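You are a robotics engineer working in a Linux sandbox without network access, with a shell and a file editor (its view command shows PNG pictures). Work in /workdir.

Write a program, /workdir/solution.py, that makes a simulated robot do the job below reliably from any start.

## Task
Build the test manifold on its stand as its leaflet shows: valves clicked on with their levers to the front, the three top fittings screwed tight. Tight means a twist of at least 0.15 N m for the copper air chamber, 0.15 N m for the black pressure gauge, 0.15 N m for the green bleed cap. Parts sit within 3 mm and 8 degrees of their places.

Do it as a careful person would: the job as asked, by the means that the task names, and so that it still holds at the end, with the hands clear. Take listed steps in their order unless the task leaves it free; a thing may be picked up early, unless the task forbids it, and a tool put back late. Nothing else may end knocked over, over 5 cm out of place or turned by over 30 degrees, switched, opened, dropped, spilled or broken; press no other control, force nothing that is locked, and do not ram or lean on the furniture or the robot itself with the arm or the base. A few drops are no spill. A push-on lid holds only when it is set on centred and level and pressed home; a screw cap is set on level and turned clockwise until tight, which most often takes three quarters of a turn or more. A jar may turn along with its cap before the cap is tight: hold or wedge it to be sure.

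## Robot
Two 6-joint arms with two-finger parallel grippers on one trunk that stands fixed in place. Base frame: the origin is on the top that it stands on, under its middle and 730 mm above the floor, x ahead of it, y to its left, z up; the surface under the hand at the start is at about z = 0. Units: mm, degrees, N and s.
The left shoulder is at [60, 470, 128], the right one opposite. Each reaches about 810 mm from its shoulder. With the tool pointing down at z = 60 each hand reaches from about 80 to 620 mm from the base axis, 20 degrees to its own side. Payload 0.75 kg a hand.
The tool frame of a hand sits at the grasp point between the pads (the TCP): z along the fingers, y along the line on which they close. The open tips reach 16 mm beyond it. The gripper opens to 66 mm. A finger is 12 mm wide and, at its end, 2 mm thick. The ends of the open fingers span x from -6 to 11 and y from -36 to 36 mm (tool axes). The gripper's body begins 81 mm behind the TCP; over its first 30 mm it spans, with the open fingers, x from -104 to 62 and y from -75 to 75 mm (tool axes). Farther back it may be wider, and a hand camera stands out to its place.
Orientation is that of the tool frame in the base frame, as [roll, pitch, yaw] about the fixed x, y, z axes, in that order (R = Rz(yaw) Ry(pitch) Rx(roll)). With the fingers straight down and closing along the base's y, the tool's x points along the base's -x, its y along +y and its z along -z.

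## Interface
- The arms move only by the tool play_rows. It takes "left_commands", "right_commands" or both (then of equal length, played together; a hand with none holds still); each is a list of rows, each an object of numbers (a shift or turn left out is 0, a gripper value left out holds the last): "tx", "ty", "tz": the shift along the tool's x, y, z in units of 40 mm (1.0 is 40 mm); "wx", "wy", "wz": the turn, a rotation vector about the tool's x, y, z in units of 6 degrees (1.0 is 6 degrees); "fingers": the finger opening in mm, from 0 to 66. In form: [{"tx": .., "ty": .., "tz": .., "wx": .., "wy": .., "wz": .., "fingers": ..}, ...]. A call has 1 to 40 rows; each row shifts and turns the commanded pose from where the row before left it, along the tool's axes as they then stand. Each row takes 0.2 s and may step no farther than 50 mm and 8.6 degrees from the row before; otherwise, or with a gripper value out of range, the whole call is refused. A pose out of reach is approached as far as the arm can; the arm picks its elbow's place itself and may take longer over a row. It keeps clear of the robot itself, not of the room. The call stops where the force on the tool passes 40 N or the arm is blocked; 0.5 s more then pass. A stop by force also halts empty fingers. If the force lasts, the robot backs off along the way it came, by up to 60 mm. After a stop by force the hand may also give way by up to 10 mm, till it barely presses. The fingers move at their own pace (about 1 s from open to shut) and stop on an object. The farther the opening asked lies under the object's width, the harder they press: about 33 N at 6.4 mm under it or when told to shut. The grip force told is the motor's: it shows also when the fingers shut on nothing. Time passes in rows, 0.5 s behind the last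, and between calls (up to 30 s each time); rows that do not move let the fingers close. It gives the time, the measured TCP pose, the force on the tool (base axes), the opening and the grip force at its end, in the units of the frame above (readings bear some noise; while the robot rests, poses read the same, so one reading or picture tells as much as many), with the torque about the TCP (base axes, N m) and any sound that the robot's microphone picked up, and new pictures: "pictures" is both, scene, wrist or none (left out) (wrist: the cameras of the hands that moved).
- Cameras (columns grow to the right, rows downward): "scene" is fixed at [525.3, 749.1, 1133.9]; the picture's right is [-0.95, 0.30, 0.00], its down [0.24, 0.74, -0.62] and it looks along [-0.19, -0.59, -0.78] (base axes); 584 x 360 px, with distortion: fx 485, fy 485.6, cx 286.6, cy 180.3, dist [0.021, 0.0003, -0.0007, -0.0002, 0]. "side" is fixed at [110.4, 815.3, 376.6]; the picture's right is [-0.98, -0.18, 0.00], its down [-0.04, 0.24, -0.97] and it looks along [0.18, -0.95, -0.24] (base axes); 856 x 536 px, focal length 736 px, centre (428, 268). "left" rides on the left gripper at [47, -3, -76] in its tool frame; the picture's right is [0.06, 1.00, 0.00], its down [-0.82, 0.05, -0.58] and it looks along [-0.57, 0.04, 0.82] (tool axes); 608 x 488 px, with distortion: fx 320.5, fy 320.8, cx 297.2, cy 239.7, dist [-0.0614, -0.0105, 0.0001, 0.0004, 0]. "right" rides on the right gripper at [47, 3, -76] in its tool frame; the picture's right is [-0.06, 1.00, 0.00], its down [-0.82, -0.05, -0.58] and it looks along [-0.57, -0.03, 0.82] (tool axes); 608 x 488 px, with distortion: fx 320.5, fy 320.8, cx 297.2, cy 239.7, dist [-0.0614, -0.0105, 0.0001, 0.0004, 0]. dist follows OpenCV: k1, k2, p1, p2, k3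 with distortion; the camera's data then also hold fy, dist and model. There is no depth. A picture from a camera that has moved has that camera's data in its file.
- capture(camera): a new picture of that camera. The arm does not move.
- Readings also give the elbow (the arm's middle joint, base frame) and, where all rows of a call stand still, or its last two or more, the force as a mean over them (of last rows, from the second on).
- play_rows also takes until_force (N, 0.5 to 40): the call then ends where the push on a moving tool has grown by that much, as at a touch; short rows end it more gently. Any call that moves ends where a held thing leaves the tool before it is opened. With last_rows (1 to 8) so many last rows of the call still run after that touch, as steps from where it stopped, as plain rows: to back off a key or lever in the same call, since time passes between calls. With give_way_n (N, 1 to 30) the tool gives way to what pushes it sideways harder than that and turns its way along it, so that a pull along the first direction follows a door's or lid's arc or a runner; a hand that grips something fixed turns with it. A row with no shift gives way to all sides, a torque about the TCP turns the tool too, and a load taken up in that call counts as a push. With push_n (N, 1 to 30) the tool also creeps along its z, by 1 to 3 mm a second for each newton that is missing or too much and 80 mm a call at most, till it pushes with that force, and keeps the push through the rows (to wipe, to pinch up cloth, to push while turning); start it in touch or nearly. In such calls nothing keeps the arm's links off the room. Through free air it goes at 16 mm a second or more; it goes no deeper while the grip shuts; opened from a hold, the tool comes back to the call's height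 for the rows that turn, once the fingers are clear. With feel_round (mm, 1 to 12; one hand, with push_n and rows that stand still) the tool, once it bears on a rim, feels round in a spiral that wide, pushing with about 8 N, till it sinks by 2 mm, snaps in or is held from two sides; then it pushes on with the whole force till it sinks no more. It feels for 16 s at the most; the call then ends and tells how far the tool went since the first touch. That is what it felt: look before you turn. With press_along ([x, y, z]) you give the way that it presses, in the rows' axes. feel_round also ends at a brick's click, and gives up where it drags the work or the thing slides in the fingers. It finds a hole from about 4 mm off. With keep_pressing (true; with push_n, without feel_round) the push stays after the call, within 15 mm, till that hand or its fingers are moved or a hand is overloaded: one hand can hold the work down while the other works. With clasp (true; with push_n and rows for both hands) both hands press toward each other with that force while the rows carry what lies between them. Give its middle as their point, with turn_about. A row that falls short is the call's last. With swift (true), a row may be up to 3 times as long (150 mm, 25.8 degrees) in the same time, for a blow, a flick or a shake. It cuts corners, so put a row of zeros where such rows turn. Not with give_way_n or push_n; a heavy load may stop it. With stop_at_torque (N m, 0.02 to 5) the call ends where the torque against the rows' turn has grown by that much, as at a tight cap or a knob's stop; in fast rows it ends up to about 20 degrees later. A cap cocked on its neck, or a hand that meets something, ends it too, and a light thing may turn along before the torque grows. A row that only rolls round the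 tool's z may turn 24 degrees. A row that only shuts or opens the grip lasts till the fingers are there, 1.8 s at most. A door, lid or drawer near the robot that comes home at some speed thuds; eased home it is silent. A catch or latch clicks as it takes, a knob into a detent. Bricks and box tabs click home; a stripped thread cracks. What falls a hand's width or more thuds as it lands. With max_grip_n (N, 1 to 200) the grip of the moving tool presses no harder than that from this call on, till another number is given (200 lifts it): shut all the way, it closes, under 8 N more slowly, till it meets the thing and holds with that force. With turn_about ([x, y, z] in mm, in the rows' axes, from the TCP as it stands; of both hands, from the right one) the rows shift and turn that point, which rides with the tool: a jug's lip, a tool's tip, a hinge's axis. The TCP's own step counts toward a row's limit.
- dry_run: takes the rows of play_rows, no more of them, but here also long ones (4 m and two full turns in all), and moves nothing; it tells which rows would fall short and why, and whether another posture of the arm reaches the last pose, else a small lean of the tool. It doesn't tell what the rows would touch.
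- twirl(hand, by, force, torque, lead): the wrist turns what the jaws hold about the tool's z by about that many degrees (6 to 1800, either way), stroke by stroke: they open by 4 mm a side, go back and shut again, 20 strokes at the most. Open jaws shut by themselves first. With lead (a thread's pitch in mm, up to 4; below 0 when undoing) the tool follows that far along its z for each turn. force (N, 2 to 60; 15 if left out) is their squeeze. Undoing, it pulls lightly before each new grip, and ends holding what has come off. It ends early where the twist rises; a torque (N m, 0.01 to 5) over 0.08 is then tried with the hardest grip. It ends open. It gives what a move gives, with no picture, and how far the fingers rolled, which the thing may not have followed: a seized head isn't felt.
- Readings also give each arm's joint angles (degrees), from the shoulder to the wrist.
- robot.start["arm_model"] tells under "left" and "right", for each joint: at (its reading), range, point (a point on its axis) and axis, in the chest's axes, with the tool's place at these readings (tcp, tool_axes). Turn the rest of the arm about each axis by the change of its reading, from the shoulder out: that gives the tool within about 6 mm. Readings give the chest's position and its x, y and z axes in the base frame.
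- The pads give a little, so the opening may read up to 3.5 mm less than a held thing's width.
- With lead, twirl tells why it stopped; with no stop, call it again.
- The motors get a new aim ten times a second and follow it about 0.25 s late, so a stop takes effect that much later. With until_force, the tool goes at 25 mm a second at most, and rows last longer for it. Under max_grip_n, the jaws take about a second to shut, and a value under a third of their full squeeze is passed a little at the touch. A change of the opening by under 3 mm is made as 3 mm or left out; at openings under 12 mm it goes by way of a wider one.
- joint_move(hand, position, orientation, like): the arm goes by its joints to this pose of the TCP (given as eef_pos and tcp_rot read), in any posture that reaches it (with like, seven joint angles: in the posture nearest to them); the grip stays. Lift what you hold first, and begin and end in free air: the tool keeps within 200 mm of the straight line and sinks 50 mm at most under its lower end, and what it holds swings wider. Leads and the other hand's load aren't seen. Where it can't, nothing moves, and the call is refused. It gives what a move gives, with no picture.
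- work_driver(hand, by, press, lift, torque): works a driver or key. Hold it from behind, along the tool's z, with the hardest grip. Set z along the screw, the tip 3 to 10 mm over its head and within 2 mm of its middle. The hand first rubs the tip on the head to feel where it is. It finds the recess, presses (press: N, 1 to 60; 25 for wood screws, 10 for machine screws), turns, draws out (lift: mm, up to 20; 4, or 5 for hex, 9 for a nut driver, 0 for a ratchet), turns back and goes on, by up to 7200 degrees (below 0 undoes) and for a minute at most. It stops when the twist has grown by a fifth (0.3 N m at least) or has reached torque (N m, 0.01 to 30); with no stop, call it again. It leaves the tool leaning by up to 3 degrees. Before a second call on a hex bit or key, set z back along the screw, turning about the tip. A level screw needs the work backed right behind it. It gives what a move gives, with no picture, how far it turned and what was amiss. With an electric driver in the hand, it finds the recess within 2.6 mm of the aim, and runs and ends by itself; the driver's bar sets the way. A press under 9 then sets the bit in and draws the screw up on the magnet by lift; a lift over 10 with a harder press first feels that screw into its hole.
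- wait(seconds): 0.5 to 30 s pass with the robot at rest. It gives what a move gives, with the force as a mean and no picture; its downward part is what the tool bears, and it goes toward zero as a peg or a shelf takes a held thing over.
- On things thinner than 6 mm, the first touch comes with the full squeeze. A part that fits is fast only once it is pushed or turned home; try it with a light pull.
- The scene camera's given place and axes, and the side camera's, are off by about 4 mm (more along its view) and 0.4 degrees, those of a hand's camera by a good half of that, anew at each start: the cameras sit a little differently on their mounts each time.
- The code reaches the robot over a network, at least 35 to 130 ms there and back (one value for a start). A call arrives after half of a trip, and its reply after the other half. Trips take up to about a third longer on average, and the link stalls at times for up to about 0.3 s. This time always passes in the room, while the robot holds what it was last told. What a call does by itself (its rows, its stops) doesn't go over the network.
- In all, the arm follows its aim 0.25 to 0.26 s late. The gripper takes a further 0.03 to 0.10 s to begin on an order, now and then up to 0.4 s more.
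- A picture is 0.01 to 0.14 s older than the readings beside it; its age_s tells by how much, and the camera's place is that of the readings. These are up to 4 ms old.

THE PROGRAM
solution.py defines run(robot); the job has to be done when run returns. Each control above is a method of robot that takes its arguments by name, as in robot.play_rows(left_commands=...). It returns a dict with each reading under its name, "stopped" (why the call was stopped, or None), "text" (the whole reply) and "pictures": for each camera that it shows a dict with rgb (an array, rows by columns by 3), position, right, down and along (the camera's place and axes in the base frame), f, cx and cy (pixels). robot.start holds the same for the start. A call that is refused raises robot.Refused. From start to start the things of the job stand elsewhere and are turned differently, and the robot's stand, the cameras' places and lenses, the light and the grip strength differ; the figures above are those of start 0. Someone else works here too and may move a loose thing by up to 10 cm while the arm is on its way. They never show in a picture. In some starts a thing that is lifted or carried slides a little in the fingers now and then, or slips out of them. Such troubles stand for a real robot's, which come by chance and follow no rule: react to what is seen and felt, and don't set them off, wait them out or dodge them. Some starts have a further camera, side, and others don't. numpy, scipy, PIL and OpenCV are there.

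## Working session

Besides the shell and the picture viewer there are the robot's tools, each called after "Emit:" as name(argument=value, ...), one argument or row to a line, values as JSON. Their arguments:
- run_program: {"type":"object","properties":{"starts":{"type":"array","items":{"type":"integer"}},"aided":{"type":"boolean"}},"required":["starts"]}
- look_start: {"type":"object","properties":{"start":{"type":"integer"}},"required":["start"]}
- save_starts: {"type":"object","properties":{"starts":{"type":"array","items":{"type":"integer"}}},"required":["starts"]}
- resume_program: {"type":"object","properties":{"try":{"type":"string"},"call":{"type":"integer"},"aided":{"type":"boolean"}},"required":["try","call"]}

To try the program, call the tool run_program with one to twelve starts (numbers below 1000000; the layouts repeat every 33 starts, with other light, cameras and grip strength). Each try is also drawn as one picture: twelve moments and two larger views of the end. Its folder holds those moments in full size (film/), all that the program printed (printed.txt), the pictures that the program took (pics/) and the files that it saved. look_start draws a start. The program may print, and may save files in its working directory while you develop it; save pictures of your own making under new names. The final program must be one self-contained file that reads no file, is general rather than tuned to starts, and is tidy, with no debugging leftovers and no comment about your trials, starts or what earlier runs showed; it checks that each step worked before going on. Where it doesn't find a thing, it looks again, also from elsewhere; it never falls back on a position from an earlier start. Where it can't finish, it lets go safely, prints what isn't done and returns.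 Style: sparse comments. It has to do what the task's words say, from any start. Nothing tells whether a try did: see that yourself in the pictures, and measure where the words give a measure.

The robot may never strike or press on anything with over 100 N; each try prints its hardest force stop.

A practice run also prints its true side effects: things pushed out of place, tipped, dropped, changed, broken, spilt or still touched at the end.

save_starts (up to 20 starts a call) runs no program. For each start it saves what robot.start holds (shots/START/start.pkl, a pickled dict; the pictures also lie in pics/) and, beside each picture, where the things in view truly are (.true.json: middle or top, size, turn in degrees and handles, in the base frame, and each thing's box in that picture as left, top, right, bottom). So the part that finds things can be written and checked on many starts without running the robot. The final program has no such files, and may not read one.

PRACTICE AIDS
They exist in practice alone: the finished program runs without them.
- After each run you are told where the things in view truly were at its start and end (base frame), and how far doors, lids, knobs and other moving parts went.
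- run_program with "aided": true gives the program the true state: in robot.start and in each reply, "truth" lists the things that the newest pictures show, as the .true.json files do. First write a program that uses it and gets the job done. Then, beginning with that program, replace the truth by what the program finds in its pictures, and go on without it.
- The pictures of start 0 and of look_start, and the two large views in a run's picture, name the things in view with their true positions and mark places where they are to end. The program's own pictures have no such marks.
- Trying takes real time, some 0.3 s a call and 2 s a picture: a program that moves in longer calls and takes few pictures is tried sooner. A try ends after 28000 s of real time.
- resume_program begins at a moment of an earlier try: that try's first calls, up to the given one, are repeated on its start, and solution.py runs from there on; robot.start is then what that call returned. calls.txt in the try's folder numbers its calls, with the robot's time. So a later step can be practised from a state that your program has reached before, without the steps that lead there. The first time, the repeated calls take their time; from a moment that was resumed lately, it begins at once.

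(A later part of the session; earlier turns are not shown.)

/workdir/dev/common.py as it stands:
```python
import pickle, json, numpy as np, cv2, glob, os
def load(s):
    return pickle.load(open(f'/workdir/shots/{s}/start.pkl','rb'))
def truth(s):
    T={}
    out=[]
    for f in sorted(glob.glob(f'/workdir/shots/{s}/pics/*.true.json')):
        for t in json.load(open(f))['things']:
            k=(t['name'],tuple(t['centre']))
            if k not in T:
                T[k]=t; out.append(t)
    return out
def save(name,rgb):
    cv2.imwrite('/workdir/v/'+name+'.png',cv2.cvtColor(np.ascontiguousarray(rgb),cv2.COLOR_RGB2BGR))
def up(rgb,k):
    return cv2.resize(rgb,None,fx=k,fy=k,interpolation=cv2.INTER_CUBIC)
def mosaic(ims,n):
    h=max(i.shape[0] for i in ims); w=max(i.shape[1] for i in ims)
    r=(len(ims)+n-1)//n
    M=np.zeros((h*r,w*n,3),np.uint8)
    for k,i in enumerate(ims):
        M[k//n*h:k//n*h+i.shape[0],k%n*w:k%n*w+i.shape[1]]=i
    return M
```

```bash
cd /workdir; ls runs/ runs/003_start0 runs/003_start0/pics | head -90 | tr '\n' ' '; head -70 runs/003_start0/printed.txt | cut -c1-200; head -5 runs/003_start0/calls.txt | cut -c1-300; python3 -c "
import pickle
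L=pickle.load(open('runs/003_start0/log.pkl','rb'))
for h,p,R,r in L:
    if h=='left' and abs(p[1]+60)<1: print(r['text']); print(r.get('truth')); break
"
```

```text
runs/: 003_start0  runs/003_start0: calls.txt film film.png log.pkl pics printed.txt solution.py  runs/003_start0/pics: 000_left.json 000_left.png 000_right.json 000_right.png 000_scene.json 000_scene.png 000_side.json 000_side.png 050_right.json 050_right.png 051_left.json 051_left.png 051_scene.json 051_scene.png 052_left.json 052_left.png 053_left.json 053_left.png 056_left.json 056_left.png 057_left.json 057_left.png 060_left.json 060_left.png 061_left.json 061_left.png 064_right.json 064_right.png 065_right.json 065_right.png 068_right.json 068_right.png 069_right.json 069_right.png /workdir/runs/003_start0 ['.link', 'solution.py', 'printed.txt', 'pics'] True 2 ['Refused', 'start']
left [319.5 151.4 249.7] err [0. 0. 0.] [ 0.1 -0.  -0. ] F [-0.2, 0.1, -1.4] None 0.8 0.47
time: 0.8
left_eef_pos: [319.5, 151.4, 249.7]
left_tcp_rot: [178.9, -0.8, 179.6]
left_ft_force: [-0.2, 0.1, -1.4]
left_mean force: [-0.32, 0.66, -0.39]
left_ft_torque: [-0.05, -0.02, 0.0]
left_finger_gap: 66.1
left_finger_force: 0.0
left_joint angles: [50.9, 11.5, 0.0, 71.0, 0.0, 98.8, 50.4]
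left_elbow: [135.1, 377.9, 410.0]
right_eef_pos: [329.8, -124.7, 249.9]
right_tcp_rot: [-179.1, -0.7, -179.6]
right_ft_force: [-0.3, -1.0, -0.8]
right_mean force: [0.38, 0.78, 0.44]
right_ft_torque: [0.04, -0.02, 0.02]
right_finger_gap: 66.1
right_finger_force: 0.0
right_joint angles: [52.0, 17.5, 0.0, 62.3, 0.0, 101.4, 51.5]
right_elbow: [150.0, -353.9, 396.1]
left joints allow a turn about the tool's z of: [220.0, -120.0]
chest position: [0.0, 0.1, 128.0]
chest axes: [[1.0, 0.0, 0.0], [0.0, 1.0, 0.0], [0.0, 0.0, 1.0]]
['stopped', 'text', 'time', 'left_eef_pos', 'left_tcp_rot', 'left_ft_force', 'left_mean force', 'left_ft_torque', 'left_finger_gap', 'left_finger_force', 'left_joint angles', 'left_elbow', 'right_eef_
left [319.5 151.4 249.7] err [0. 0. 0.] [ 0.1 -0.  -0. ] F [-0.1, 0.7, -0.8] None 1.6 0.43
left [319.5 151.4 259.7] err [-1.4  1.6 -0.8] [ 0.2  0.1 -0. ] F [-2.5, 3.3, -1.1] None 2.3 0.44
left [319.5 151.4 249.7] err [ 0.4 -0.3  2.8] [-0.1 -0.2  0. ] F [0.4, -1.8, 2.0] None 3.1 0.45
left [319.5 151.4 259.7] err [-1.2  1.5 -1.2] [ 0.2  0.1 -0. ] F [-2.4, 2.8, -1.9] None 3.9 0.44
left [319.5 151.4 249.7] err [ 0.5 -0.5  1.7] [-0.1 -0.2  0. ] F [1.0, -0.9, 2.0] None 4.6 0.44
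left [321.5 151.4 249.7] err [-1.4 -0.5  1. ] [-0.1 -0.2  0. ] F [-1.6, 1.8, -0.7] None 5.4 0.52
left [323.5 151.4 249.7] err [-3.  -0.4  0.5] [-0.  -0.1  0. ] F [-2.3, 2.1, -0.7] None 6.2 0.87
left [325.5 151.4 249.7] err [-2.9 -0.4 -0.6] [ 0.2  0.1 -0. ] F [-2.8, 3.2, -2.4] None 7.0 0.45
left [327.5 151.4 249.7] err [-3.  -0.3 -0.4] [ 0.2  0.1 -0. ] F [-3.5, 2.7, -2.0] None 7.7 0.48
left [329.5 151.4 249.7] err [-3.3 -1.  -0.4] [ 0.2  0.1 -0. ] F [-3.6, 2.1, -2.0] None 8.5 0.45
left [331.5 151.4 249.7] err [-3.4 -0.7 -0.7] [0.2 0.1 0.1] F [-2.8, 3.1, -2.1] None 9.2 0.46
left [329.5 151.4 249.7] err [-1.3 -0.8 -0.6] [0.2 0.1 0.1] F [0.4, 0.0, 0.2] None 10.0 0.46
left [327.5 151.4 249.7] err [ 0.8 -0.9 -0.7] [ 0.1 -0.   0.1] F [1.5, -1.7, 1.1] None 10.8 0.44
left [325.5 151.4 249.7] err [ 2.7 -0.9 -0.7] [ 0.2 -0.   0.1] F [2.5, -2.6, 1.5] None 11.5 0.75
left [323.5 151.4 249.7] err [ 3.1 -1.  -3.2] [0.5 0.3 0.1] F [2.8, -2.9, 2.0] None 12.3 0.46
left [321.5 151.4 249.7] err [ 3.2 -0.9 -4.2] [0.5 0.3 0.1] F [2.9, -3.7, 2.4] None 13.1 0.48
left [319.5 151.4 249.7] err [ 3.3 -1.1 -4.1] [ 0.5  0.3 -0. ] F [3.2, -3.1, 2.3] None 13.8 0.54
left [319.5 153.4 249.7] err [ 2.1 -1.6 -4. ] [ 0.6  0.4 -0. ] F [2.8, -3.5, 2.1] None 14.6 0.5
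left [319.5 155.4 249.7] err [ 0.9 -2.2 -3.6] [ 0.5  0.3 -0. ] F [1.7, -2.7, 2.4] None 15.4 0.47
left [319.5 157.4 249.7] err [ 0.3 -3.2 -4. ] [ 0.5  0.3 -0. ] F [2.7, -3.5, 1.1] None 16.1 0.5
left [319.5 159.4 249.7] err [-0.6 -3.2 -3.5] [ 0.4  0.2 -0. ] F [2.1, -2.7, 1.3] None 16.9 0.81
left [319.5 161.4 249.7] err [-0.2 -3.2 -4. ] [0.5 0.3 0.1] F [1.2, -3.6, 2.4] None 17.7 0.49
left [319.5 163.4 249.7] err [ 0.1 -3.2 -3.6] [0.4 0.3 0.1] F [2.7, -3.8, 2.0] None 18.4 0.48
left [319.5 161.4 249.7] err [ 0.  -1.1 -3.8] [0.4 0.3 0.1] F [2.1, -3.8, 0.8] None 19.2 0.51
left [319.5 159.4 249.7] err [ 0.   1.  -3.7] [0.4 0.3 0.1] F [-0.2, -0.9, -0.8] None 20.0 0.47
left [319.5 157.4 249.7] err [ 0.1  2.7 -2. ] [ 0.3  0.1 -0. ] F [-1.6, 2.5, -2.0] None 20.8 0.48
left [319.5 155.4 249.7] err [ 0.6  3.9 -0.2] [ 0.1 -0.   0.1] F [-2.9, 2.4, -2.1] None 21.5 0.51
left [319.5 153.4 249.7] err [ 0.8  3.7 -0.3] [ 0.1 -0.   0.1] F [-2.1, 3.6, -2.0] None 22.3 0.81
left [319.5 151.4 249.7] err [1.1 4.1 0.6] [ 0.1 -0.   0.1] F [-2.5, 3.7, -2.4] None 23.1 0.45
left [319.5 151.4 251.7] err [ 0.5  3.3 -0.3] [ 0.1 -0.   0.1] F [-2.0, 2.6, -2.5] None 23.8 0.45
left [319.5 151.4 253.7] err [ 0.4  3.2 -0.7] [ 0.2 -0.  -0. ] F [-1.8, 2.7, -3.1] None 24.6 0.45
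left [319.5 151.4 255.7] err [ 0.1  3.4 -1. ] [ 0.2 -0.  -0. ] F [-2.1, 2.3, -2.5] None 25.4 0.45
left [319.5 151.4 257.7] err [ 0.4  2.9 -0.2] [ 0.1 -0.  -0. ] F [-2.6, 3.7, -2.1] None 26.1 0.43
left [319.5 151.4 259.7] err [ 0.3  3.4 -1. ] [ 0.1 -0.  -0. ] F [-2.3, 3.2, -1.8] None 26.9 0.43
left [319.5 151.4 261.7] err [0.1 3.3 0.2] [ 0.1 -0.  -0. ] F [-2.0, 2.7, -3.1] None 27.6 0.83
left [319.5 151.4 259.7] err [0.6 2.2 1.4] [ 0.1 -0.  -0. ] F [-1.5, 2.7, -1.3] None 28.4 0.48
left [319.5 151.4 257.7] err [1.5 1.1 3. ] [-0.2 -0.3  0. ] F [1.1, 0.4, 0.8] None 29.2 0.5
left [319.5 151.4 255.7] err [1.9 0.6 3. ] [-0.2 -0.3  0. ] F [1.3, -0.4, 2.3] None 29.9 0.47
left [319.5 151.4 253.7] err [1.9 0.7 2.5] [-0.1 -0.2  0. ] F [1.8, -1.6, 1.1] None 30.7 0.51
left [319.5 151.4 251.7] err [2.1 0.1 2.6] [-0.2 -0.3  0. ] F [1.2, -1.4, 1.2] None 31.5 0.52
left [319.5 151.4 249.7] err [2.  0.  1.6] [-0.1 -0.2  0. ] F [2.3, -1.6, 2.2] None 32.2 0.5
left hand would fall short: row 1 (row 1: joint 5 at its end (1 is at the shoulder); short by 697.0 mm and 0.0 degrees; no clear posture reaches the last pose from here)
right [ 250. -400.  250.] err [-0.9  0.9  0.8] [ 1.  -0.3 -0.1] F [1.9, 1.3, 1.2] None 34.9 3.83
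time: 34.9
left_eef_pos: [321.3, 151.4, 251.0]
1 0.8 s play_rows
2 1.6 s play_rows
3 2.3 s play_rows
4 3.1 s play_rows
5 3.9 s play_rows
time: 36.7
left_eef_pos: [339.1, 20.5, 216.1]
left_tcp_rot: [179.1, -0.3, 179.8]
left_ft_force: [-2.3, 3.3, -1.1]
left_ft_torque: [-0.05, 0.03, -0.08]
left_finger_gap: 66.1
left_finger_force: 0.1
left_joint angles: [58.2, 47.6, 0.0, 16.8, -0.3, 116.5, 57.9]
left_elbow: [198.1, 247.1, 286.0]
left hand out of reach, approached as far as the arm can: row 6 (row 6: the arm is stretched; short by 28.0 mm and 0.0 degrees)
right_eef_pos: [248.2, -399.0, 250.3]
right_tcp_rot: [179.0, 0.2, -180.0]
right_ft_force: [1.2, 0.8, 1.3]
right_ft_torque: [-0.01, -0.06, 0.0]
right_finger_gap: 66.1
right_finger_force: 0.2
right_joint angles: [19.7, -30.1, 0.0, 113.8, 0.9, 95.7, 19.8]
right_elbow: [-32.8, -502.9, 417.0]
left joints allow a turn about the tool's z of: [230.0, -110.0]
chest position: [0.0, 0.1, 128.0]
chest axes: [[1.0, 0.0, 0.0], [0.0, 1.0, 0.0], [0.0, 0.0, 1.0]]
[{'name': 'copper pipe', 'centre': [498.0, 239.0, 62.0], 'size': [16.0, 16.0, 100.0], 'yaw': -81.0, 'tilt': 0, 'foot_top_z': [12.0, 112.0]}, {'name': 'copper pipe', 'centre': [443.0, 230.0, 62.0], 'size': [16.0, 16.0, 100.0], 'yaw': -81.0, 'tilt': 0, 'foot_top_z': [12.0, 112.0]}, {'name': 'copper pipe', 'centre': [388.0, 221.0, 62.0], 'size': [16.0, 16.0, 100.0], 'yaw': -81.0, 'tilt': 0, 'foot_top_z': [12.0, 112.0]}, {'name': 'foam pipe sleeve', 'centre': [174.0, 25.0, 27.0], 'size': [34.0, 34.0, 54.0], 'yaw': 79.0, 'tilt': 0, 'foot_top_z': [0.0, 54.0]}, {'name': 'foam pipe sleeve', 'centre': [325.0, 137.0, 39.0], 'size': [34.0, 34.0, 54.0], 'yaw': 22.0, 'tilt': 0, 'foot_top_z': [12.0, 66.0]}, {'name': 'brass header', 'centre': [332.0, -225.0, 44.0], 'size': [200.0, 27.0, 64.0], 'yaw':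 87.0, 'tilt': 0, 'foot_top_z': [12.0, 76.0]}, {'name': 'red shut-off valve', 'centre': [381.0, 143.0, 26.0], 'size': [32.0, 45.0, 70.0], 'yaw': -135.0, 'tilt': 90, 'foot_top_z': [4.0, 48.0]}, {'name': 'yellow shut-off valve', 'centre': [174.0, 132.0, 14.0], 'size': [32.0, 45.0, 70.0], 'yaw': -6.0, 'tilt': 90, 'foot_top_z': [-8.0, 36.0]}, {'name': 'blue shut-off valve', 'centre': [495.0, 155.0, 47.0], 'size': [32.0, 45.0, 70.0], 'yaw': -81.0, 'tilt': 0, 'foot_top_z': [12.0, 82.0]}, {'name': 'copper air chamber', 'centre': [561.0, -380.0, 14.0], 'size': [27.0, 27.0, 77.0], 'yaw': 143.0, 'tilt': 90, 'foot_top_z': [0.0, 27.0]}, {'name': 'black pressure gauge', 'centre': [430.0, -406.0, 19.0], 'size': [50.0, 50.0, 38.0], 'yaw': 121.0, 'tilt': 0, 'foot_top_z': [0.0, 38.0]}, {'name': 'green bleed cap', 'centre': [186.0, -380.0, 14.0], 'size': [30.0, 30.0, 28.0], 'yaw': 79.0, 'tilt': 0, 'foot_top_z': [0.0, 28.0]}, {'name': 'pipe peg board', 'centre': [391.0, 181.0, 15.0], 'size': [150.0, 290.0, 30.0], 'yaw': -81.0, 'tilt': 0, 'foot_top_z': [0.0, 30.0]}, {'name': 'fittings peg board', 'centre': [333.0, -322.0, 11.0], 'size': [150.0, 290.0, 21.0], 'yaw': -79.0, 'tilt': 0, 'foot_top_z': [0.0, 21.0]}, {'name': 'leaflet', 'centre': [666.0, -17.0, 133.0], 'size': [420.0, 193.0, 265.0], 'yaw': -90.0, 'tilt': 0, 'foot_top_z': [0.0, 265.0]}, {'name': 'blue touch-up pot', 'centre': [355.0, 375.0, 24.0], 'size': [50.0, 50.0, 47.0], 'yaw': -90.0, 'tilt': 0, 'foot_top_z': [0.0, 47.0]}]
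```

```bash
cd /workdir/dev; python3 -c "
from common import *
ims=[cv2.imread('../runs/003_start0/pics/%s.png'%n)[...,::-1] for n in ['052_left','057_left','060_left','064_right','065_right','068_right']]
save('a',mosaic(ims,3))
"
```

```text
(no output)
```

View /workdir/v/a.png

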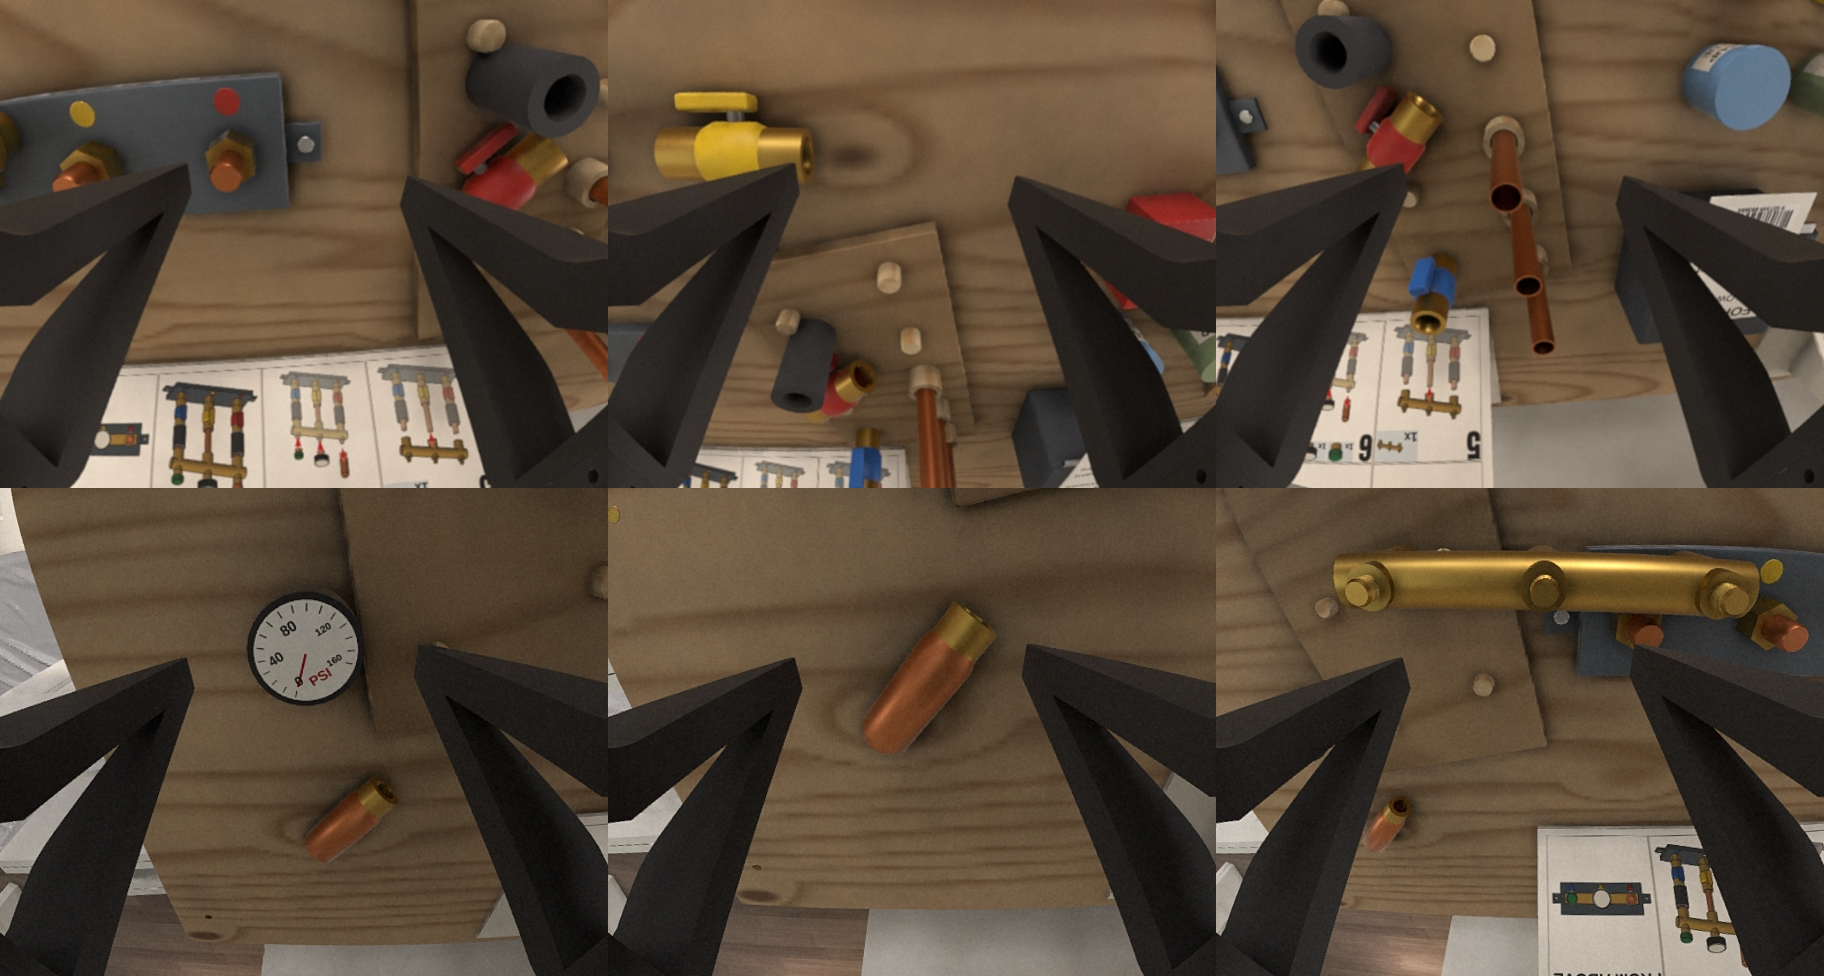

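```bash
cd /workdir/dev; cat > kin0.py <<'E'
from common import *
from scipy.spatial.transform import Rotation as Rot
for s in [0,1,2,9]:
  st=load(s)
  for h in ('left','right'):
    m=st['arm_model'][h]
    P=np.array(m['point']);A=np.array(m['axis']);tcp=np.array(m['tcp']);R=np.array(m['tool_axes']).T
    at=np.array(m['at'])
    # bring to zero
    P=P.copy();A=A.copy()
    for j in range(7):
        if j==2: continue
        Rj=Rot.from_rotvec(-A[j]/np.linalg.norm(A[j])*at[j],degrees=True).as_matrix()
        for k in range(j+1,7):
            P[k]=P[j]+Rj@(P[k]-P[j]);A[k]=Rj@A[k]
        tcp=P[j]+Rj@(tcp-P[j]);R=Rj@R
    np.set_printoptions(suppress=True,precision=3,linewidth=200)
    if s==0: print(h,P.round(1),A,tcp,R,sep='\n')
    else: print(h,P[3].round(1),P[5].round(1),tcp,st['chest position'],st['chest axes'])
E
python3 kin0.py
```

```text
left
[[ 60.  470.  -48. ]
 [ 60.  470.    0. ]
 [ 60.  470.    0. ]
 [119.5 469.9 300.1]
 [119.6 470.  500. ]
 [119.5 470.  600. ]
 [119.4 470.  704.7]]
[[ 0.  0. -1.]
 [ 0.  1.  0.]
 [ 0.  0.  0.]
 [ 0.  1.  0.]
 [-0.  0. -1.]
 [-0.  1. -0.]
 [-0. -0. -1.]]
[119.421 470.024 799.759]
[[ 1.     0.001 -0.001]
 [-0.001  1.    -0.   ]
 [ 0.001 -0.     1.   ]]
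right
[[  60.  -470.   -48. ]
 [  60.  -470.     0. ]
 [  60.  -470.     0. ]
 [ 119.5 -470.   300. ]
 [ 119.5 -470.   500. ]
 [ 119.5 -470.   600. ]
 [ 119.5 -470.   704.8]]
[[ 0.  0.  1.]
 [-0.  1.  0.]
 [ 0.  0.  0.]
 [-0.  1. -0.]
 [-0.  0.  1.]
 [-0.  1. -0.]
 [ 0.  0.  1.]]
[ 119.471 -469.998  799.79 ]
[[ 1.    -0.001 -0.001]
 [ 0.001  1.     0.   ]
 [ 0.001 -0.     1.   ]]
left [119.5 470.  300.1] [119.6 470.  600.1] [119.596 469.963 799.839] [-0.0, 0.1, 128.0] [[1.0, 0.0, 0.0], [0.0, 1.0, 0.0], [0.0, 0.0, 1.0]]
right [ 119.6 -470.   300. ] [ 119.6 -470.   600. ] [ 119.493 -469.981  799.776] [-0.0, 0.1, 128.0] [[1.0, 0.0, 0.0], [0.0, 1.0, 0.0], [0.0, 0.0, 1.0]]
left [119.5 470.  300. ] [119.6 470.  600.1] [119.548 470.019 799.798] [0.0, -0.0, 128.0] [[1.0, 0.0, 0.0], [0.0, 1.0, 0.0], [0.0, 0.0, 1.0]]
right [ 119.6 -470.   300. ] [ 119.6 -470.   599.9] [ 119.462 -469.964  799.67 ] [0.0, -0.0, 128.0] [[1.0, 0.0, 0.0], [0.0, 1.0, 0.0], [0.0, 0.0, 1.0]]
left [119.6 470.  300. ] [119.6 469.9 600. ] [119.528 469.985 799.735] [0.1, -0.0, 128.1] [[1.0, 0.0, 0.0], [0.0, 1.0, 0.0], [0.0, 0.0, 1.0]]
right [ 119.6 -470.   300. ] [ 119.6 -470.   600. ] [ 119.528 -469.982  799.784] [0.1, -0.0, 128.1] [[1.0, 0.0, 0.0], [0.0, 1.0, 0.0], [0.0, 0.0, 1.0]]
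```

Emit:
look_start(
  start=22,
)

```text
time: 0.0
left_eef_pos: [298.2, 190.9, 272.3]
left_tcp_rot: [179.1, -0.8, 179.9]
left_ft_force: [-0.6, 0.4, -0.8]
left_ft_torque: [-0.02, -0.05, -0.01]
left_finger_gap: 66.0
left_finger_force: 0.0
left_joint angles: [49.5, 3.0, 0.0, 77.9, 0.0, 100.3, 49.3]
left_elbow: [109.2, 413.1, 425.1]
right_eef_pos: [343.4, -77.2, 225.4]
right_tcp_rot: [-179.0, -0.9, -179.5]
right_ft_force: [0.4, 0.4, -0.1]
right_ft_torque: [0.03, -0.01, -0.03]
right_finger_gap: 66.0
right_finger_force: 0.1
right_joint angles: [54.2, 28.5, 0.0, 49.6, 0.1, 103.3, 53.7]
right_elbow: [174.9, -311.0, 363.0]
chest position: [-0.2, 0.1, 127.9]
chest axes: [[1.0, 0.0004, 0.0], [-0.0004, 1.0, 0.0], [0.0, 0.0, 1.0]]
pictures: runs/004_start22/pics/000_scene.png, runs/004_start22/pics/000_right.png, runs/004_start22/pics/000_left.png, runs/004_start22/pics/000_side.png
```

View /workdir/runs/004_start22/pics/000_side.png

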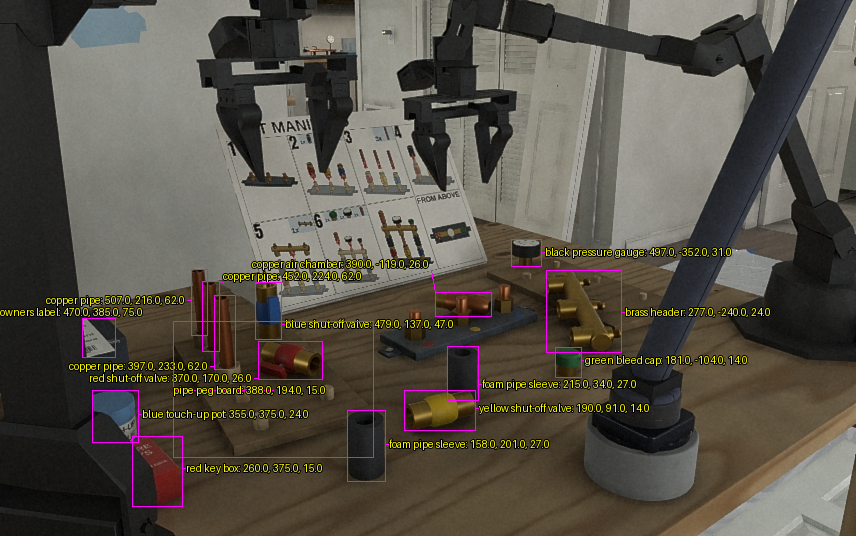

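```bash
cd /workdir/dev; python3 -c "
from common import *
for s in range(40):
    st=load(s); p=st['pictures']; print(s,p['side']['position'] if 'side' in p else None,p['side']['along'] if 'side' in p else None,p['scene']['f'],p['scene']['rgb'].shape,p['left']['f'],p['left']['cx'],p['left']['cy'],p['left']['rgb'].shape,p['right']['f'])
" | cut -c1-170
```

```text
0 [110.4 815.3 376.6] [ 0.1778 -0.9533 -0.2442] 485.0 (360, 584, 3) 320.5 297.2 239.7 (488, 608, 3) 320.5
1 [-219.8  510.4  364.7] [ 0.712  -0.6546 -0.254 ] 421.6 (360, 584, 3) 320.5 297.2 239.7 (488, 608, 3) 320.5
2 [-847.5 1063.2  783.4] [ 0.6829 -0.6223 -0.3827] 387.2 (360, 584, 3) 320.5 297.2 239.7 (488, 608, 3) 320.5
3 [   48.1 -1148.1   389.6] [ 0.2147  0.9376 -0.2737] 410.2 (360, 584, 3) 320.5 297.2 239.7 (488, 608, 3) 320.5
4 [ 832.1 -771.4  401.8] [-0.5929  0.7271 -0.346 ] 485.0 (360, 584, 3) 320.5 297.2 239.7 (488, 608, 3) 320.5
5 [-368.8  451.8  471.8] [ 0.6854 -0.6387 -0.3497] 485.0 (360, 584, 3) 320.5 297.2 239.7 (488, 608, 3) 320.5
6 [  23.6 -825.7  431.2] [ 0.4434  0.8229 -0.3552] 485.0 (360, 584, 3) 320.5 297.2 239.7 (488, 608, 3) 320.5
7 [-305.8  549.1  336.1] [ 0.7121 -0.6666 -0.2204] 376.4 (360, 584, 3) 320.5 297.2 239.7 (488, 608, 3) 320.5
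8 [  46.  -902.6  419. ] [ 0.419   0.8439 -0.335 ] 485.0 (360, 584, 3) 320.5 297.2 239.7 (488, 608, 3) 320.5
9 [  -5.3 -896.3  407.7] [ 0.3644  0.886  -0.2868] 375.2 (360, 584, 3) 320.5 297.2 239.7 (488, 608, 3) 320.5
10 [ -625.5 -1285.3   798.1] [ 0.537   0.7475 -0.391 ] 368.6 (360, 584, 3) 320.5 297.2 239.7 (488, 608, 3) 320.5
11 [114.8 731.9 407.8] [ 0.2589 -0.9015 -0.3468] 368.9 (360, 584, 3) 320.5 297.2 239.7 (488, 608, 3) 320.5
12 [ 610.6 1027.9  455.5] [-0.287  -0.9228 -0.2572] 401.4 (360, 584, 3) 320.5 297.2 239.7 (488, 608, 3) 320.5
13 [ -184.8 -1194.2   498.3] [ 0.352   0.8912 -0.2861] 429.3 (360, 584, 3) 320.5 297.2 239.7 (488, 608, 3) 320.5
14 [-296.3  481.3  494.5] [ 0.718  -0.5439 -0.4344] 425.1 (360, 584, 3) 320.5 297.2 239.7 (488, 608, 3) 320.5
15 [-290.8  567.3  502.3] [ 0.5654 -0.7151 -0.411 ] 397.6 (360, 584, 3) 320.5 297.2 239.7 (488, 608, 3) 320.5
16 [  56.3 -932.8  498.5] [ 0.2093  0.8777 -0.4311] 485.0 (360, 584, 3) 320.5 297.2 239.7 (488, 608, 3) 320.5
17 [149.5 763.6 454. ] [-0.003  -0.9375 -0.3479] 416.7 (360, 584, 3) 320.5 297.2 239.7 (488, 608, 3) 320.5
18 [-623.   653.3  611.3] [ 0.7156 -0.587  -0.3787] 425.9 (360, 584, 3) 320.5 297.2 239.7 (488, 608, 3) 320.5
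19 [  61.3 -949.1  367.2] [ 0.2824  0.9334 -0.2215] 366.9 (360, 584, 3) 320.5 297.2 239.7 (488, 608, 3) 320.5
20 [ -520.4 -1123.6   528.3] [ 0.6078  0.7401 -0.2878] 459.0 (360, 584, 3) 320.5 297.2 239.7 (488, 608, 3) 320.5
21 [-210.1  546.8  388.1] [ 0.6517 -0.6663 -0.3623] 428.0 (360, 584, 3) 320.5 297.2 239.7 (488, 608, 3) 320.5
22 [-354.6  526.4  393.8] [ 0.7509 -0.5855 -0.3053] 424.6 (360, 584, 3) 320.5 297.2 239.7 (488, 608, 3) 320.5
23 [-306.2 1368.3  721.7] [ 0.3656 -0.8582 -0.3603] 432.0 (360, 584, 3) 320.5 297.2 239.7 (488, 608, 3) 320.5
24 [  67.  -969.3  521.7] [ 0.268   0.8598 -0.4346] 380.7 (360, 584, 3) 320.5 297.2 239.7 (488, 608, 3) 320.5
25 [ 326.4 -933.2  488.8] [-0.0964  0.895  -0.4355] 485.0 (360, 584, 3) 320.5 297.2 239.7 (488, 608, 3) 320.5
26 [153.7 756.7 397.9] [ 0.1144 -0.9526 -0.2821] 381.3 (360, 584, 3) 320.5 297.2 239.7 (488, 608, 3) 320.5
27 [-318.   547.7  321.9] [ 0.6603 -0.721  -0.2102] 395.6 (360, 584, 3) 320.5 297.2 239.7 (488, 608, 3) 320.5
28 [  30.7 1118.8  454.7] [ 0.1678 -0.9502 -0.2625] 422.4 (360, 584, 3) 320.5 297.2 239.7 (488, 608, 3) 320.5
29 [ 156.2 -958.2  393.3] [ 0.1464  0.9533 -0.2642] 444.5 (360, 584, 3) 320.5 297.2 239.7 (488, 608, 3) 320.5
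30 [  16.4 -922.   538.7] [ 0.3396  0.8207 -0.4594] 485.0 (360, 584, 3) 320.5 297.2 239.7 (488, 608, 3) 320.5
31 [ -109.  -1232.5   435.5] [ 0.3325  0.9091 -0.2509] 424.9 (360, 584, 3) 320.5 297.2 239.7 (488, 608, 3) 320.5
32 [ -629.  -1009.2   435.7] [ 0.7269  0.6544 -0.208 ] 485.0 (360, 584, 3) 320.5 297.2 239.7 (488, 608, 3) 320.5
33 [ 788.7 -786.5  558.8] [-0.4675  0.7069 -0.5308] 485.0 (360, 584, 3) 320.5 297.2 239.7 (488, 608, 3) 320.5
34 [-202.4  517.8  391.8] [ 0.6771 -0.6657 -0.3137] 485.0 (360, 584, 3) 320.5 297.2 239.7 (488, 608, 3) 320.5
35 [ -476.7 -1453.3   825.4] [ 0.4138  0.8137 -0.4082] 418.0 (360, 584, 3) 320.5 297.2 239.7 (488, 608, 3) 320.5
36 [  -58.6 -1089.2   474.7] [ 0.3014  0.8788 -0.3698] 469.5 (360, 584, 3) 320.5 297.2 239.7 (488, 608, 3) 320.5
37 [-343.3  380.3  526.8] [ 0.68   -0.6033 -0.4166] 433.2 (360, 584, 3) 320.5 297.2 239.7 (488, 608, 3) 320.5
38 [-263.2  533.7  445.6] [ 0.5566 -0.7649 -0.3242] 361.0 (360, 584, 3) 320.5 297.2 239.7 (488, 608, 3) 320.5
39 [  77.5 -863.   373. ] [ 0.3589  0.8841 -0.2991] 367.9 (360, 584, 3) 320.5 297.2 239.7 (488, 608, 3) 320.5
```

```bash
cd /workdir/dev; cat >> common.py <<'E'
from scipy.spatial.transform import Rotation as Rot
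np.set_printoptions(suppress=True,precision=2,linewidth=200)
def camK(p):
    K=np.array([[p['f'],0,p['cx']],[0,p.get('fy',p['f']),p['cy']],[0,0,1.]])
    return K,np.array(p.get('dist',np.zeros(5)),float)
def camT(p):
    return np.array([p['right'],p['down'],p['along']],float).T,np.array(p['position'],float)
def proj(p,X,T=None):
    R,t=T if T is not None else camT(p)
    Y=(np.asarray(X,float)-t)@R
    K,d=camK(p)
    z=np.maximum(Y[...,2],1e-3)
    x=Y[...,0]/z;y=Y[...,1]/z;r2=np.minimum(x*x+y*y,2.5)
    k=1+d[0]*r2+d[1]*r2*r2
    return np.stack([K[0,0]*(x*k+2*d[2]*x*y+d[3]*(r2+2*x*x))+K[0,2],K[1,1]*(y*k+d[2]*(r2+2*y*y)+2*d[3]*x*y)+K[1,2]],-1)
def warp(p,o,u,v,w,h,T=None):
    I,J=np.meshgrid(np.arange(w),np.arange(h))
    X=np.array(o,float)+I[...,None]*np.array(u,float)+J[...,None]*np.array(v,float)
    m=proj(p,X,T).astype(np.float32)
    return cv2.remap(p['rgb'],m[...,0],m[...,1],cv2.INTER_CUBIC)
E
python3 -c "
from common import *
ims=[]
for s in range(33):
    st=load(s)
    best=None
    im=warp(st['pictures']['scene'],[470,130,12],[0,-1.2,0],[-1.2,0,0],340,200)
    im=np.clip(im*1.5,0,255).astype(np.uint8)
    for y in (0,-100,-200,100): cv2.line(im,(int((130-y)/1.2),0),(int((130-y)/1.2),12),(255,255,255))
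    for x in (400,350,300): cv2.line(im,(0,int((470-x)/1.2)),(12,int((470-x)/1.2)),(255,255,255))
    cv2.putText(im,str(s),(5,25),0,0.7,(255,0,0),2)
    ims.append(im)
save('a',mosaic(ims,5))
"
```

```text
(no output)
```

View /workdir/v/a.png

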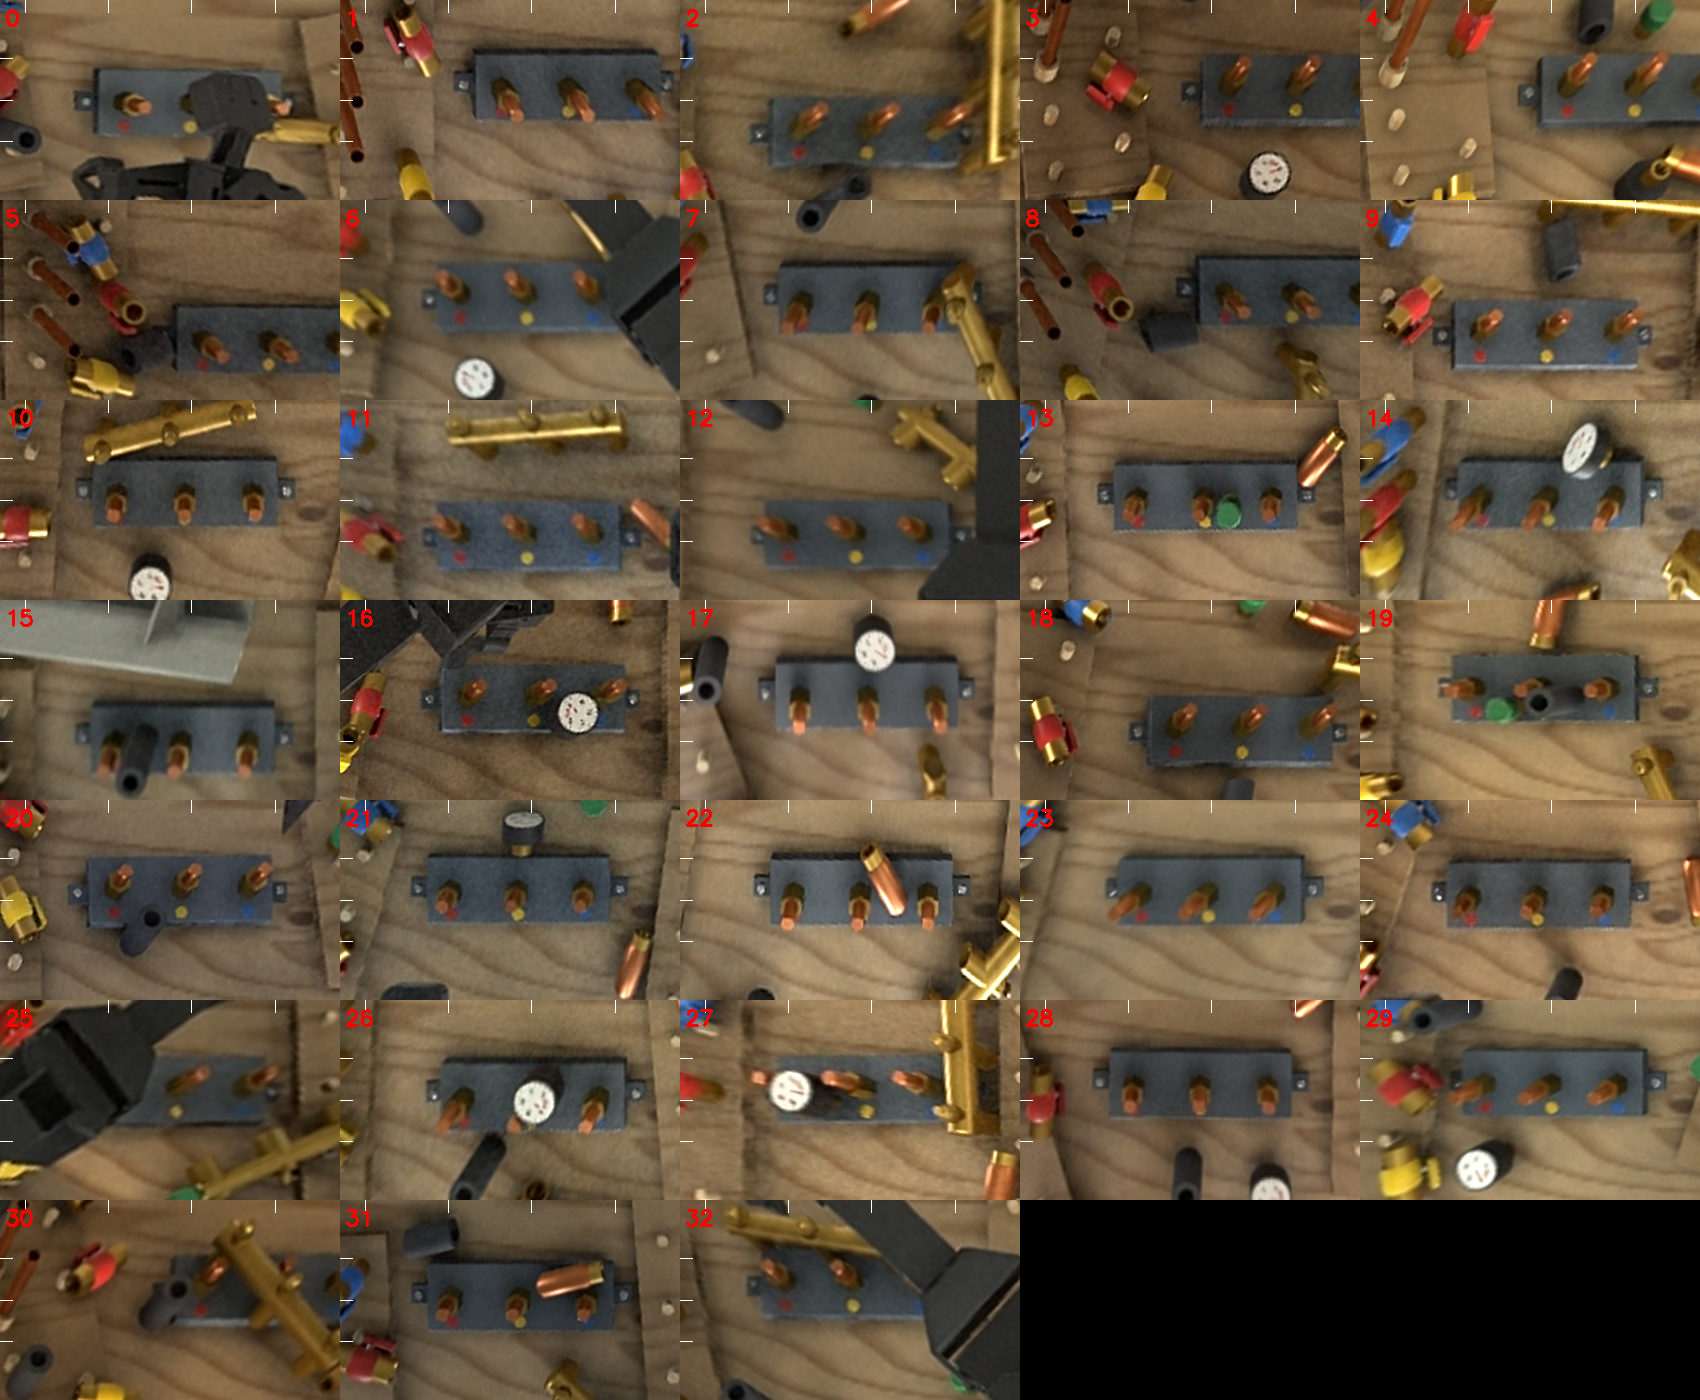

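```bash
cd /workdir/dev; cat > err0.py <<'E'
from common import *
from scipy.optimize import least_squares
import itertools
S=np.array(list(itertools.product([-.5,.5],repeat=3)))
for s in range(24):
  st=load(s)
  for h in ('left','right'):
    p=st['pictures'][h]
    T=json.load(open(f'/workdir/shots/{s}/pics/000_{h}.true.json'))['things']
    T=[t for t in T if t['tilt']==0 and 'board' not in t['name'] and 'leaf' not in t['name'] and 'valve' not in t['name'] and 0<t['box'][0] and t['box'][2]<608 and t['box'][1]>0 and t['box'][3]<488]
    if len(T)<3: continue
    R0,t0=camT(p)
    tcp=np.array(st[h+'_eef_pos'])
    def res(x):
        D=Rot.from_rotvec(x[:3],degrees=True).as_matrix()
        R=D@R0;t=tcp+x[3:]+D@(t0-tcp)
        o=[]
        for k in T:
            X=(S*k['size'])@Rot.from_euler('z',k['yaw'],degrees=True).as_matrix().T+k['centre']
            u=proj(p,X,(R,t))
            o+=list(np.r_[u.min(0),u.max(0)]-k['box'])
        return np.array(o)
    r=least_squares(res,np.zeros(6),loss='soft_l1')
    print(s,h,len(T),'rot',r.x[:3].round(1),'pos',r.x[3:].round(1),'rms',np.sqrt((r.fun**2).mean()).round(1),'before',np.sqrt((res(np.zeros(6))**2).mean()).round(1))
E
python3 err0.py
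```

```text
Traceback (most recent call last):
  File "/workdir/dev/err0.py", line 10, in <module>
    T=[t for t in T if t['tilt']==0 and 'board' not in t['name'] and 'leaf' not in t['name'] and 'valve' not in t['name'] and 0<t['box'][0] and t['box'][2]<608 and t['box'][1]>0 and t['box'][3]<488]
                                                                                                                                ~^^^^^^^
KeyError: 'box'
```

```bash
cd /workdir/dev; sed -i "s/if t\['tilt'\]==0 and/if 'box' in t and t['tilt']==0 and/" err0.py; python3 err0.py
```

```text
0 left 6 rot [-0.2  3.4 -6.8] pos [10.3  8.7 13.1] rms 3.6 before 13.4
1 left 6 rot [-2.5  4.  -1. ] pos [ 0.8  1.9 12.1] rms 4.5 before 10.0
2 left 3 rot [ 4.8 -3.  -0.3] pos [ -9.2 -11.2   1.1] rms 3.9 before 7.9
3 left 6 rot [ 3.7  2.8 -3. ] pos [ 5.1  2.7 14.6] rms 11.4 before 18.4
4 left 4 rot [-2.8  1.5 -1.5] pos [ 9.8 -4.2  2.2] rms 4.6 before 14.3
5 left 3 rot [-3.8  4.3  0.8] pos [ 3.   8.8 20.1] rms 2.0 before 7.0
6 left 4 rot [-4.7  3.8 -5.5] pos [18.8  9.8 28.7] rms 6.7 before 19.5
7 right 3 rot [  8.8 -50.7   3.2] pos [-127.1  -30.  -223.6] rms 7.9 before 15.1
8 left 4 rot [-8.2  5.7  0.9] pos [15.9 24.9 11.2] rms 3.6 before 11.1
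9 left 6 rot [ 1.   3.1 -4.6] pos [ 7.4 10.5 10.6] rms 8.8 before 16.5
10 left 4 rot [-7.5  4.9 -3.9] pos [-3.1  9.5 29. ] rms 31.7 before 50.3
11 left 5 rot [ 2.1  1.8 -3. ] pos [8.8 5.2 5.6] rms 2.8 before 13.0
12 left 4 rot [-3.7  4.7  4.1] pos [26.7 13.2 16.7] rms 10.6 before 17.1
13 left 5 rot [ 4.1  0.8 -2.9] pos [7.8 2.4 5.5] rms 2.8 before 15.5
14 left 6 rot [ 0.6  1.9 -3.9] pos [6.1 1.6 6.2] rms 3.3 before 7.4
15 left 3 rot [-7.5  3.2 -0.9] pos [ 1.1 18.3 -2.3] rms 5.5 before 13.9
16 left 3 rot [-4.   7.4 -2.8] pos [ 6.3  9.4 24.3] rms 1.7 before 10.0
17 left 6 rot [ 2.6  2.7 -0.6] pos [14.5  3.8 11.1] rms 9.6 before 18.1
17 right 3 rot [-3.1 15.1 -1. ] pos [65.1 13.4 26. ] rms 9.1 before 10.5
18 left 6 rot [-3.1  3.5 -2.4] pos [-5.5 -1.7 12.4] rms 5.1 before 15.3
18 right 3 rot [-3.6  4.2 -3.7] pos [24.2 -0.3 23.6] rms 11.2 before 24.6
19 left 5 rot [-0.9  5.1  2.7] pos [ 4.7  3.2 17. ] rms 4.1 before 10.9
19 right 3 rot [-1.   6.4 -1.2] pos [17.6  5.8 39.6] rms 8.8 before 10.4
20 left 5 rot [-0.8  4.6  5.1] pos [4.4 0.9 7.6] rms 12.3 before 21.8
20 right 3 rot [ 4.7  0.7 -2.6] pos [-18.1 -31.7  31.5] rms 12.6 before 20.1
21 left 6 rot [-1.6  3.6  0.9] pos [ 7.6  6.8 12.8] rms 8.3 before 8.9
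22 left 6 rot [-2.6 -0.   0.5] pos [-10.5   6.4   7.9] rms 9.9 before 13.0
23 left 5 rot [-2.1  5.4 -2.3] pos [-0.1 -1.  20.9] rms 11.8 before 15.6
```

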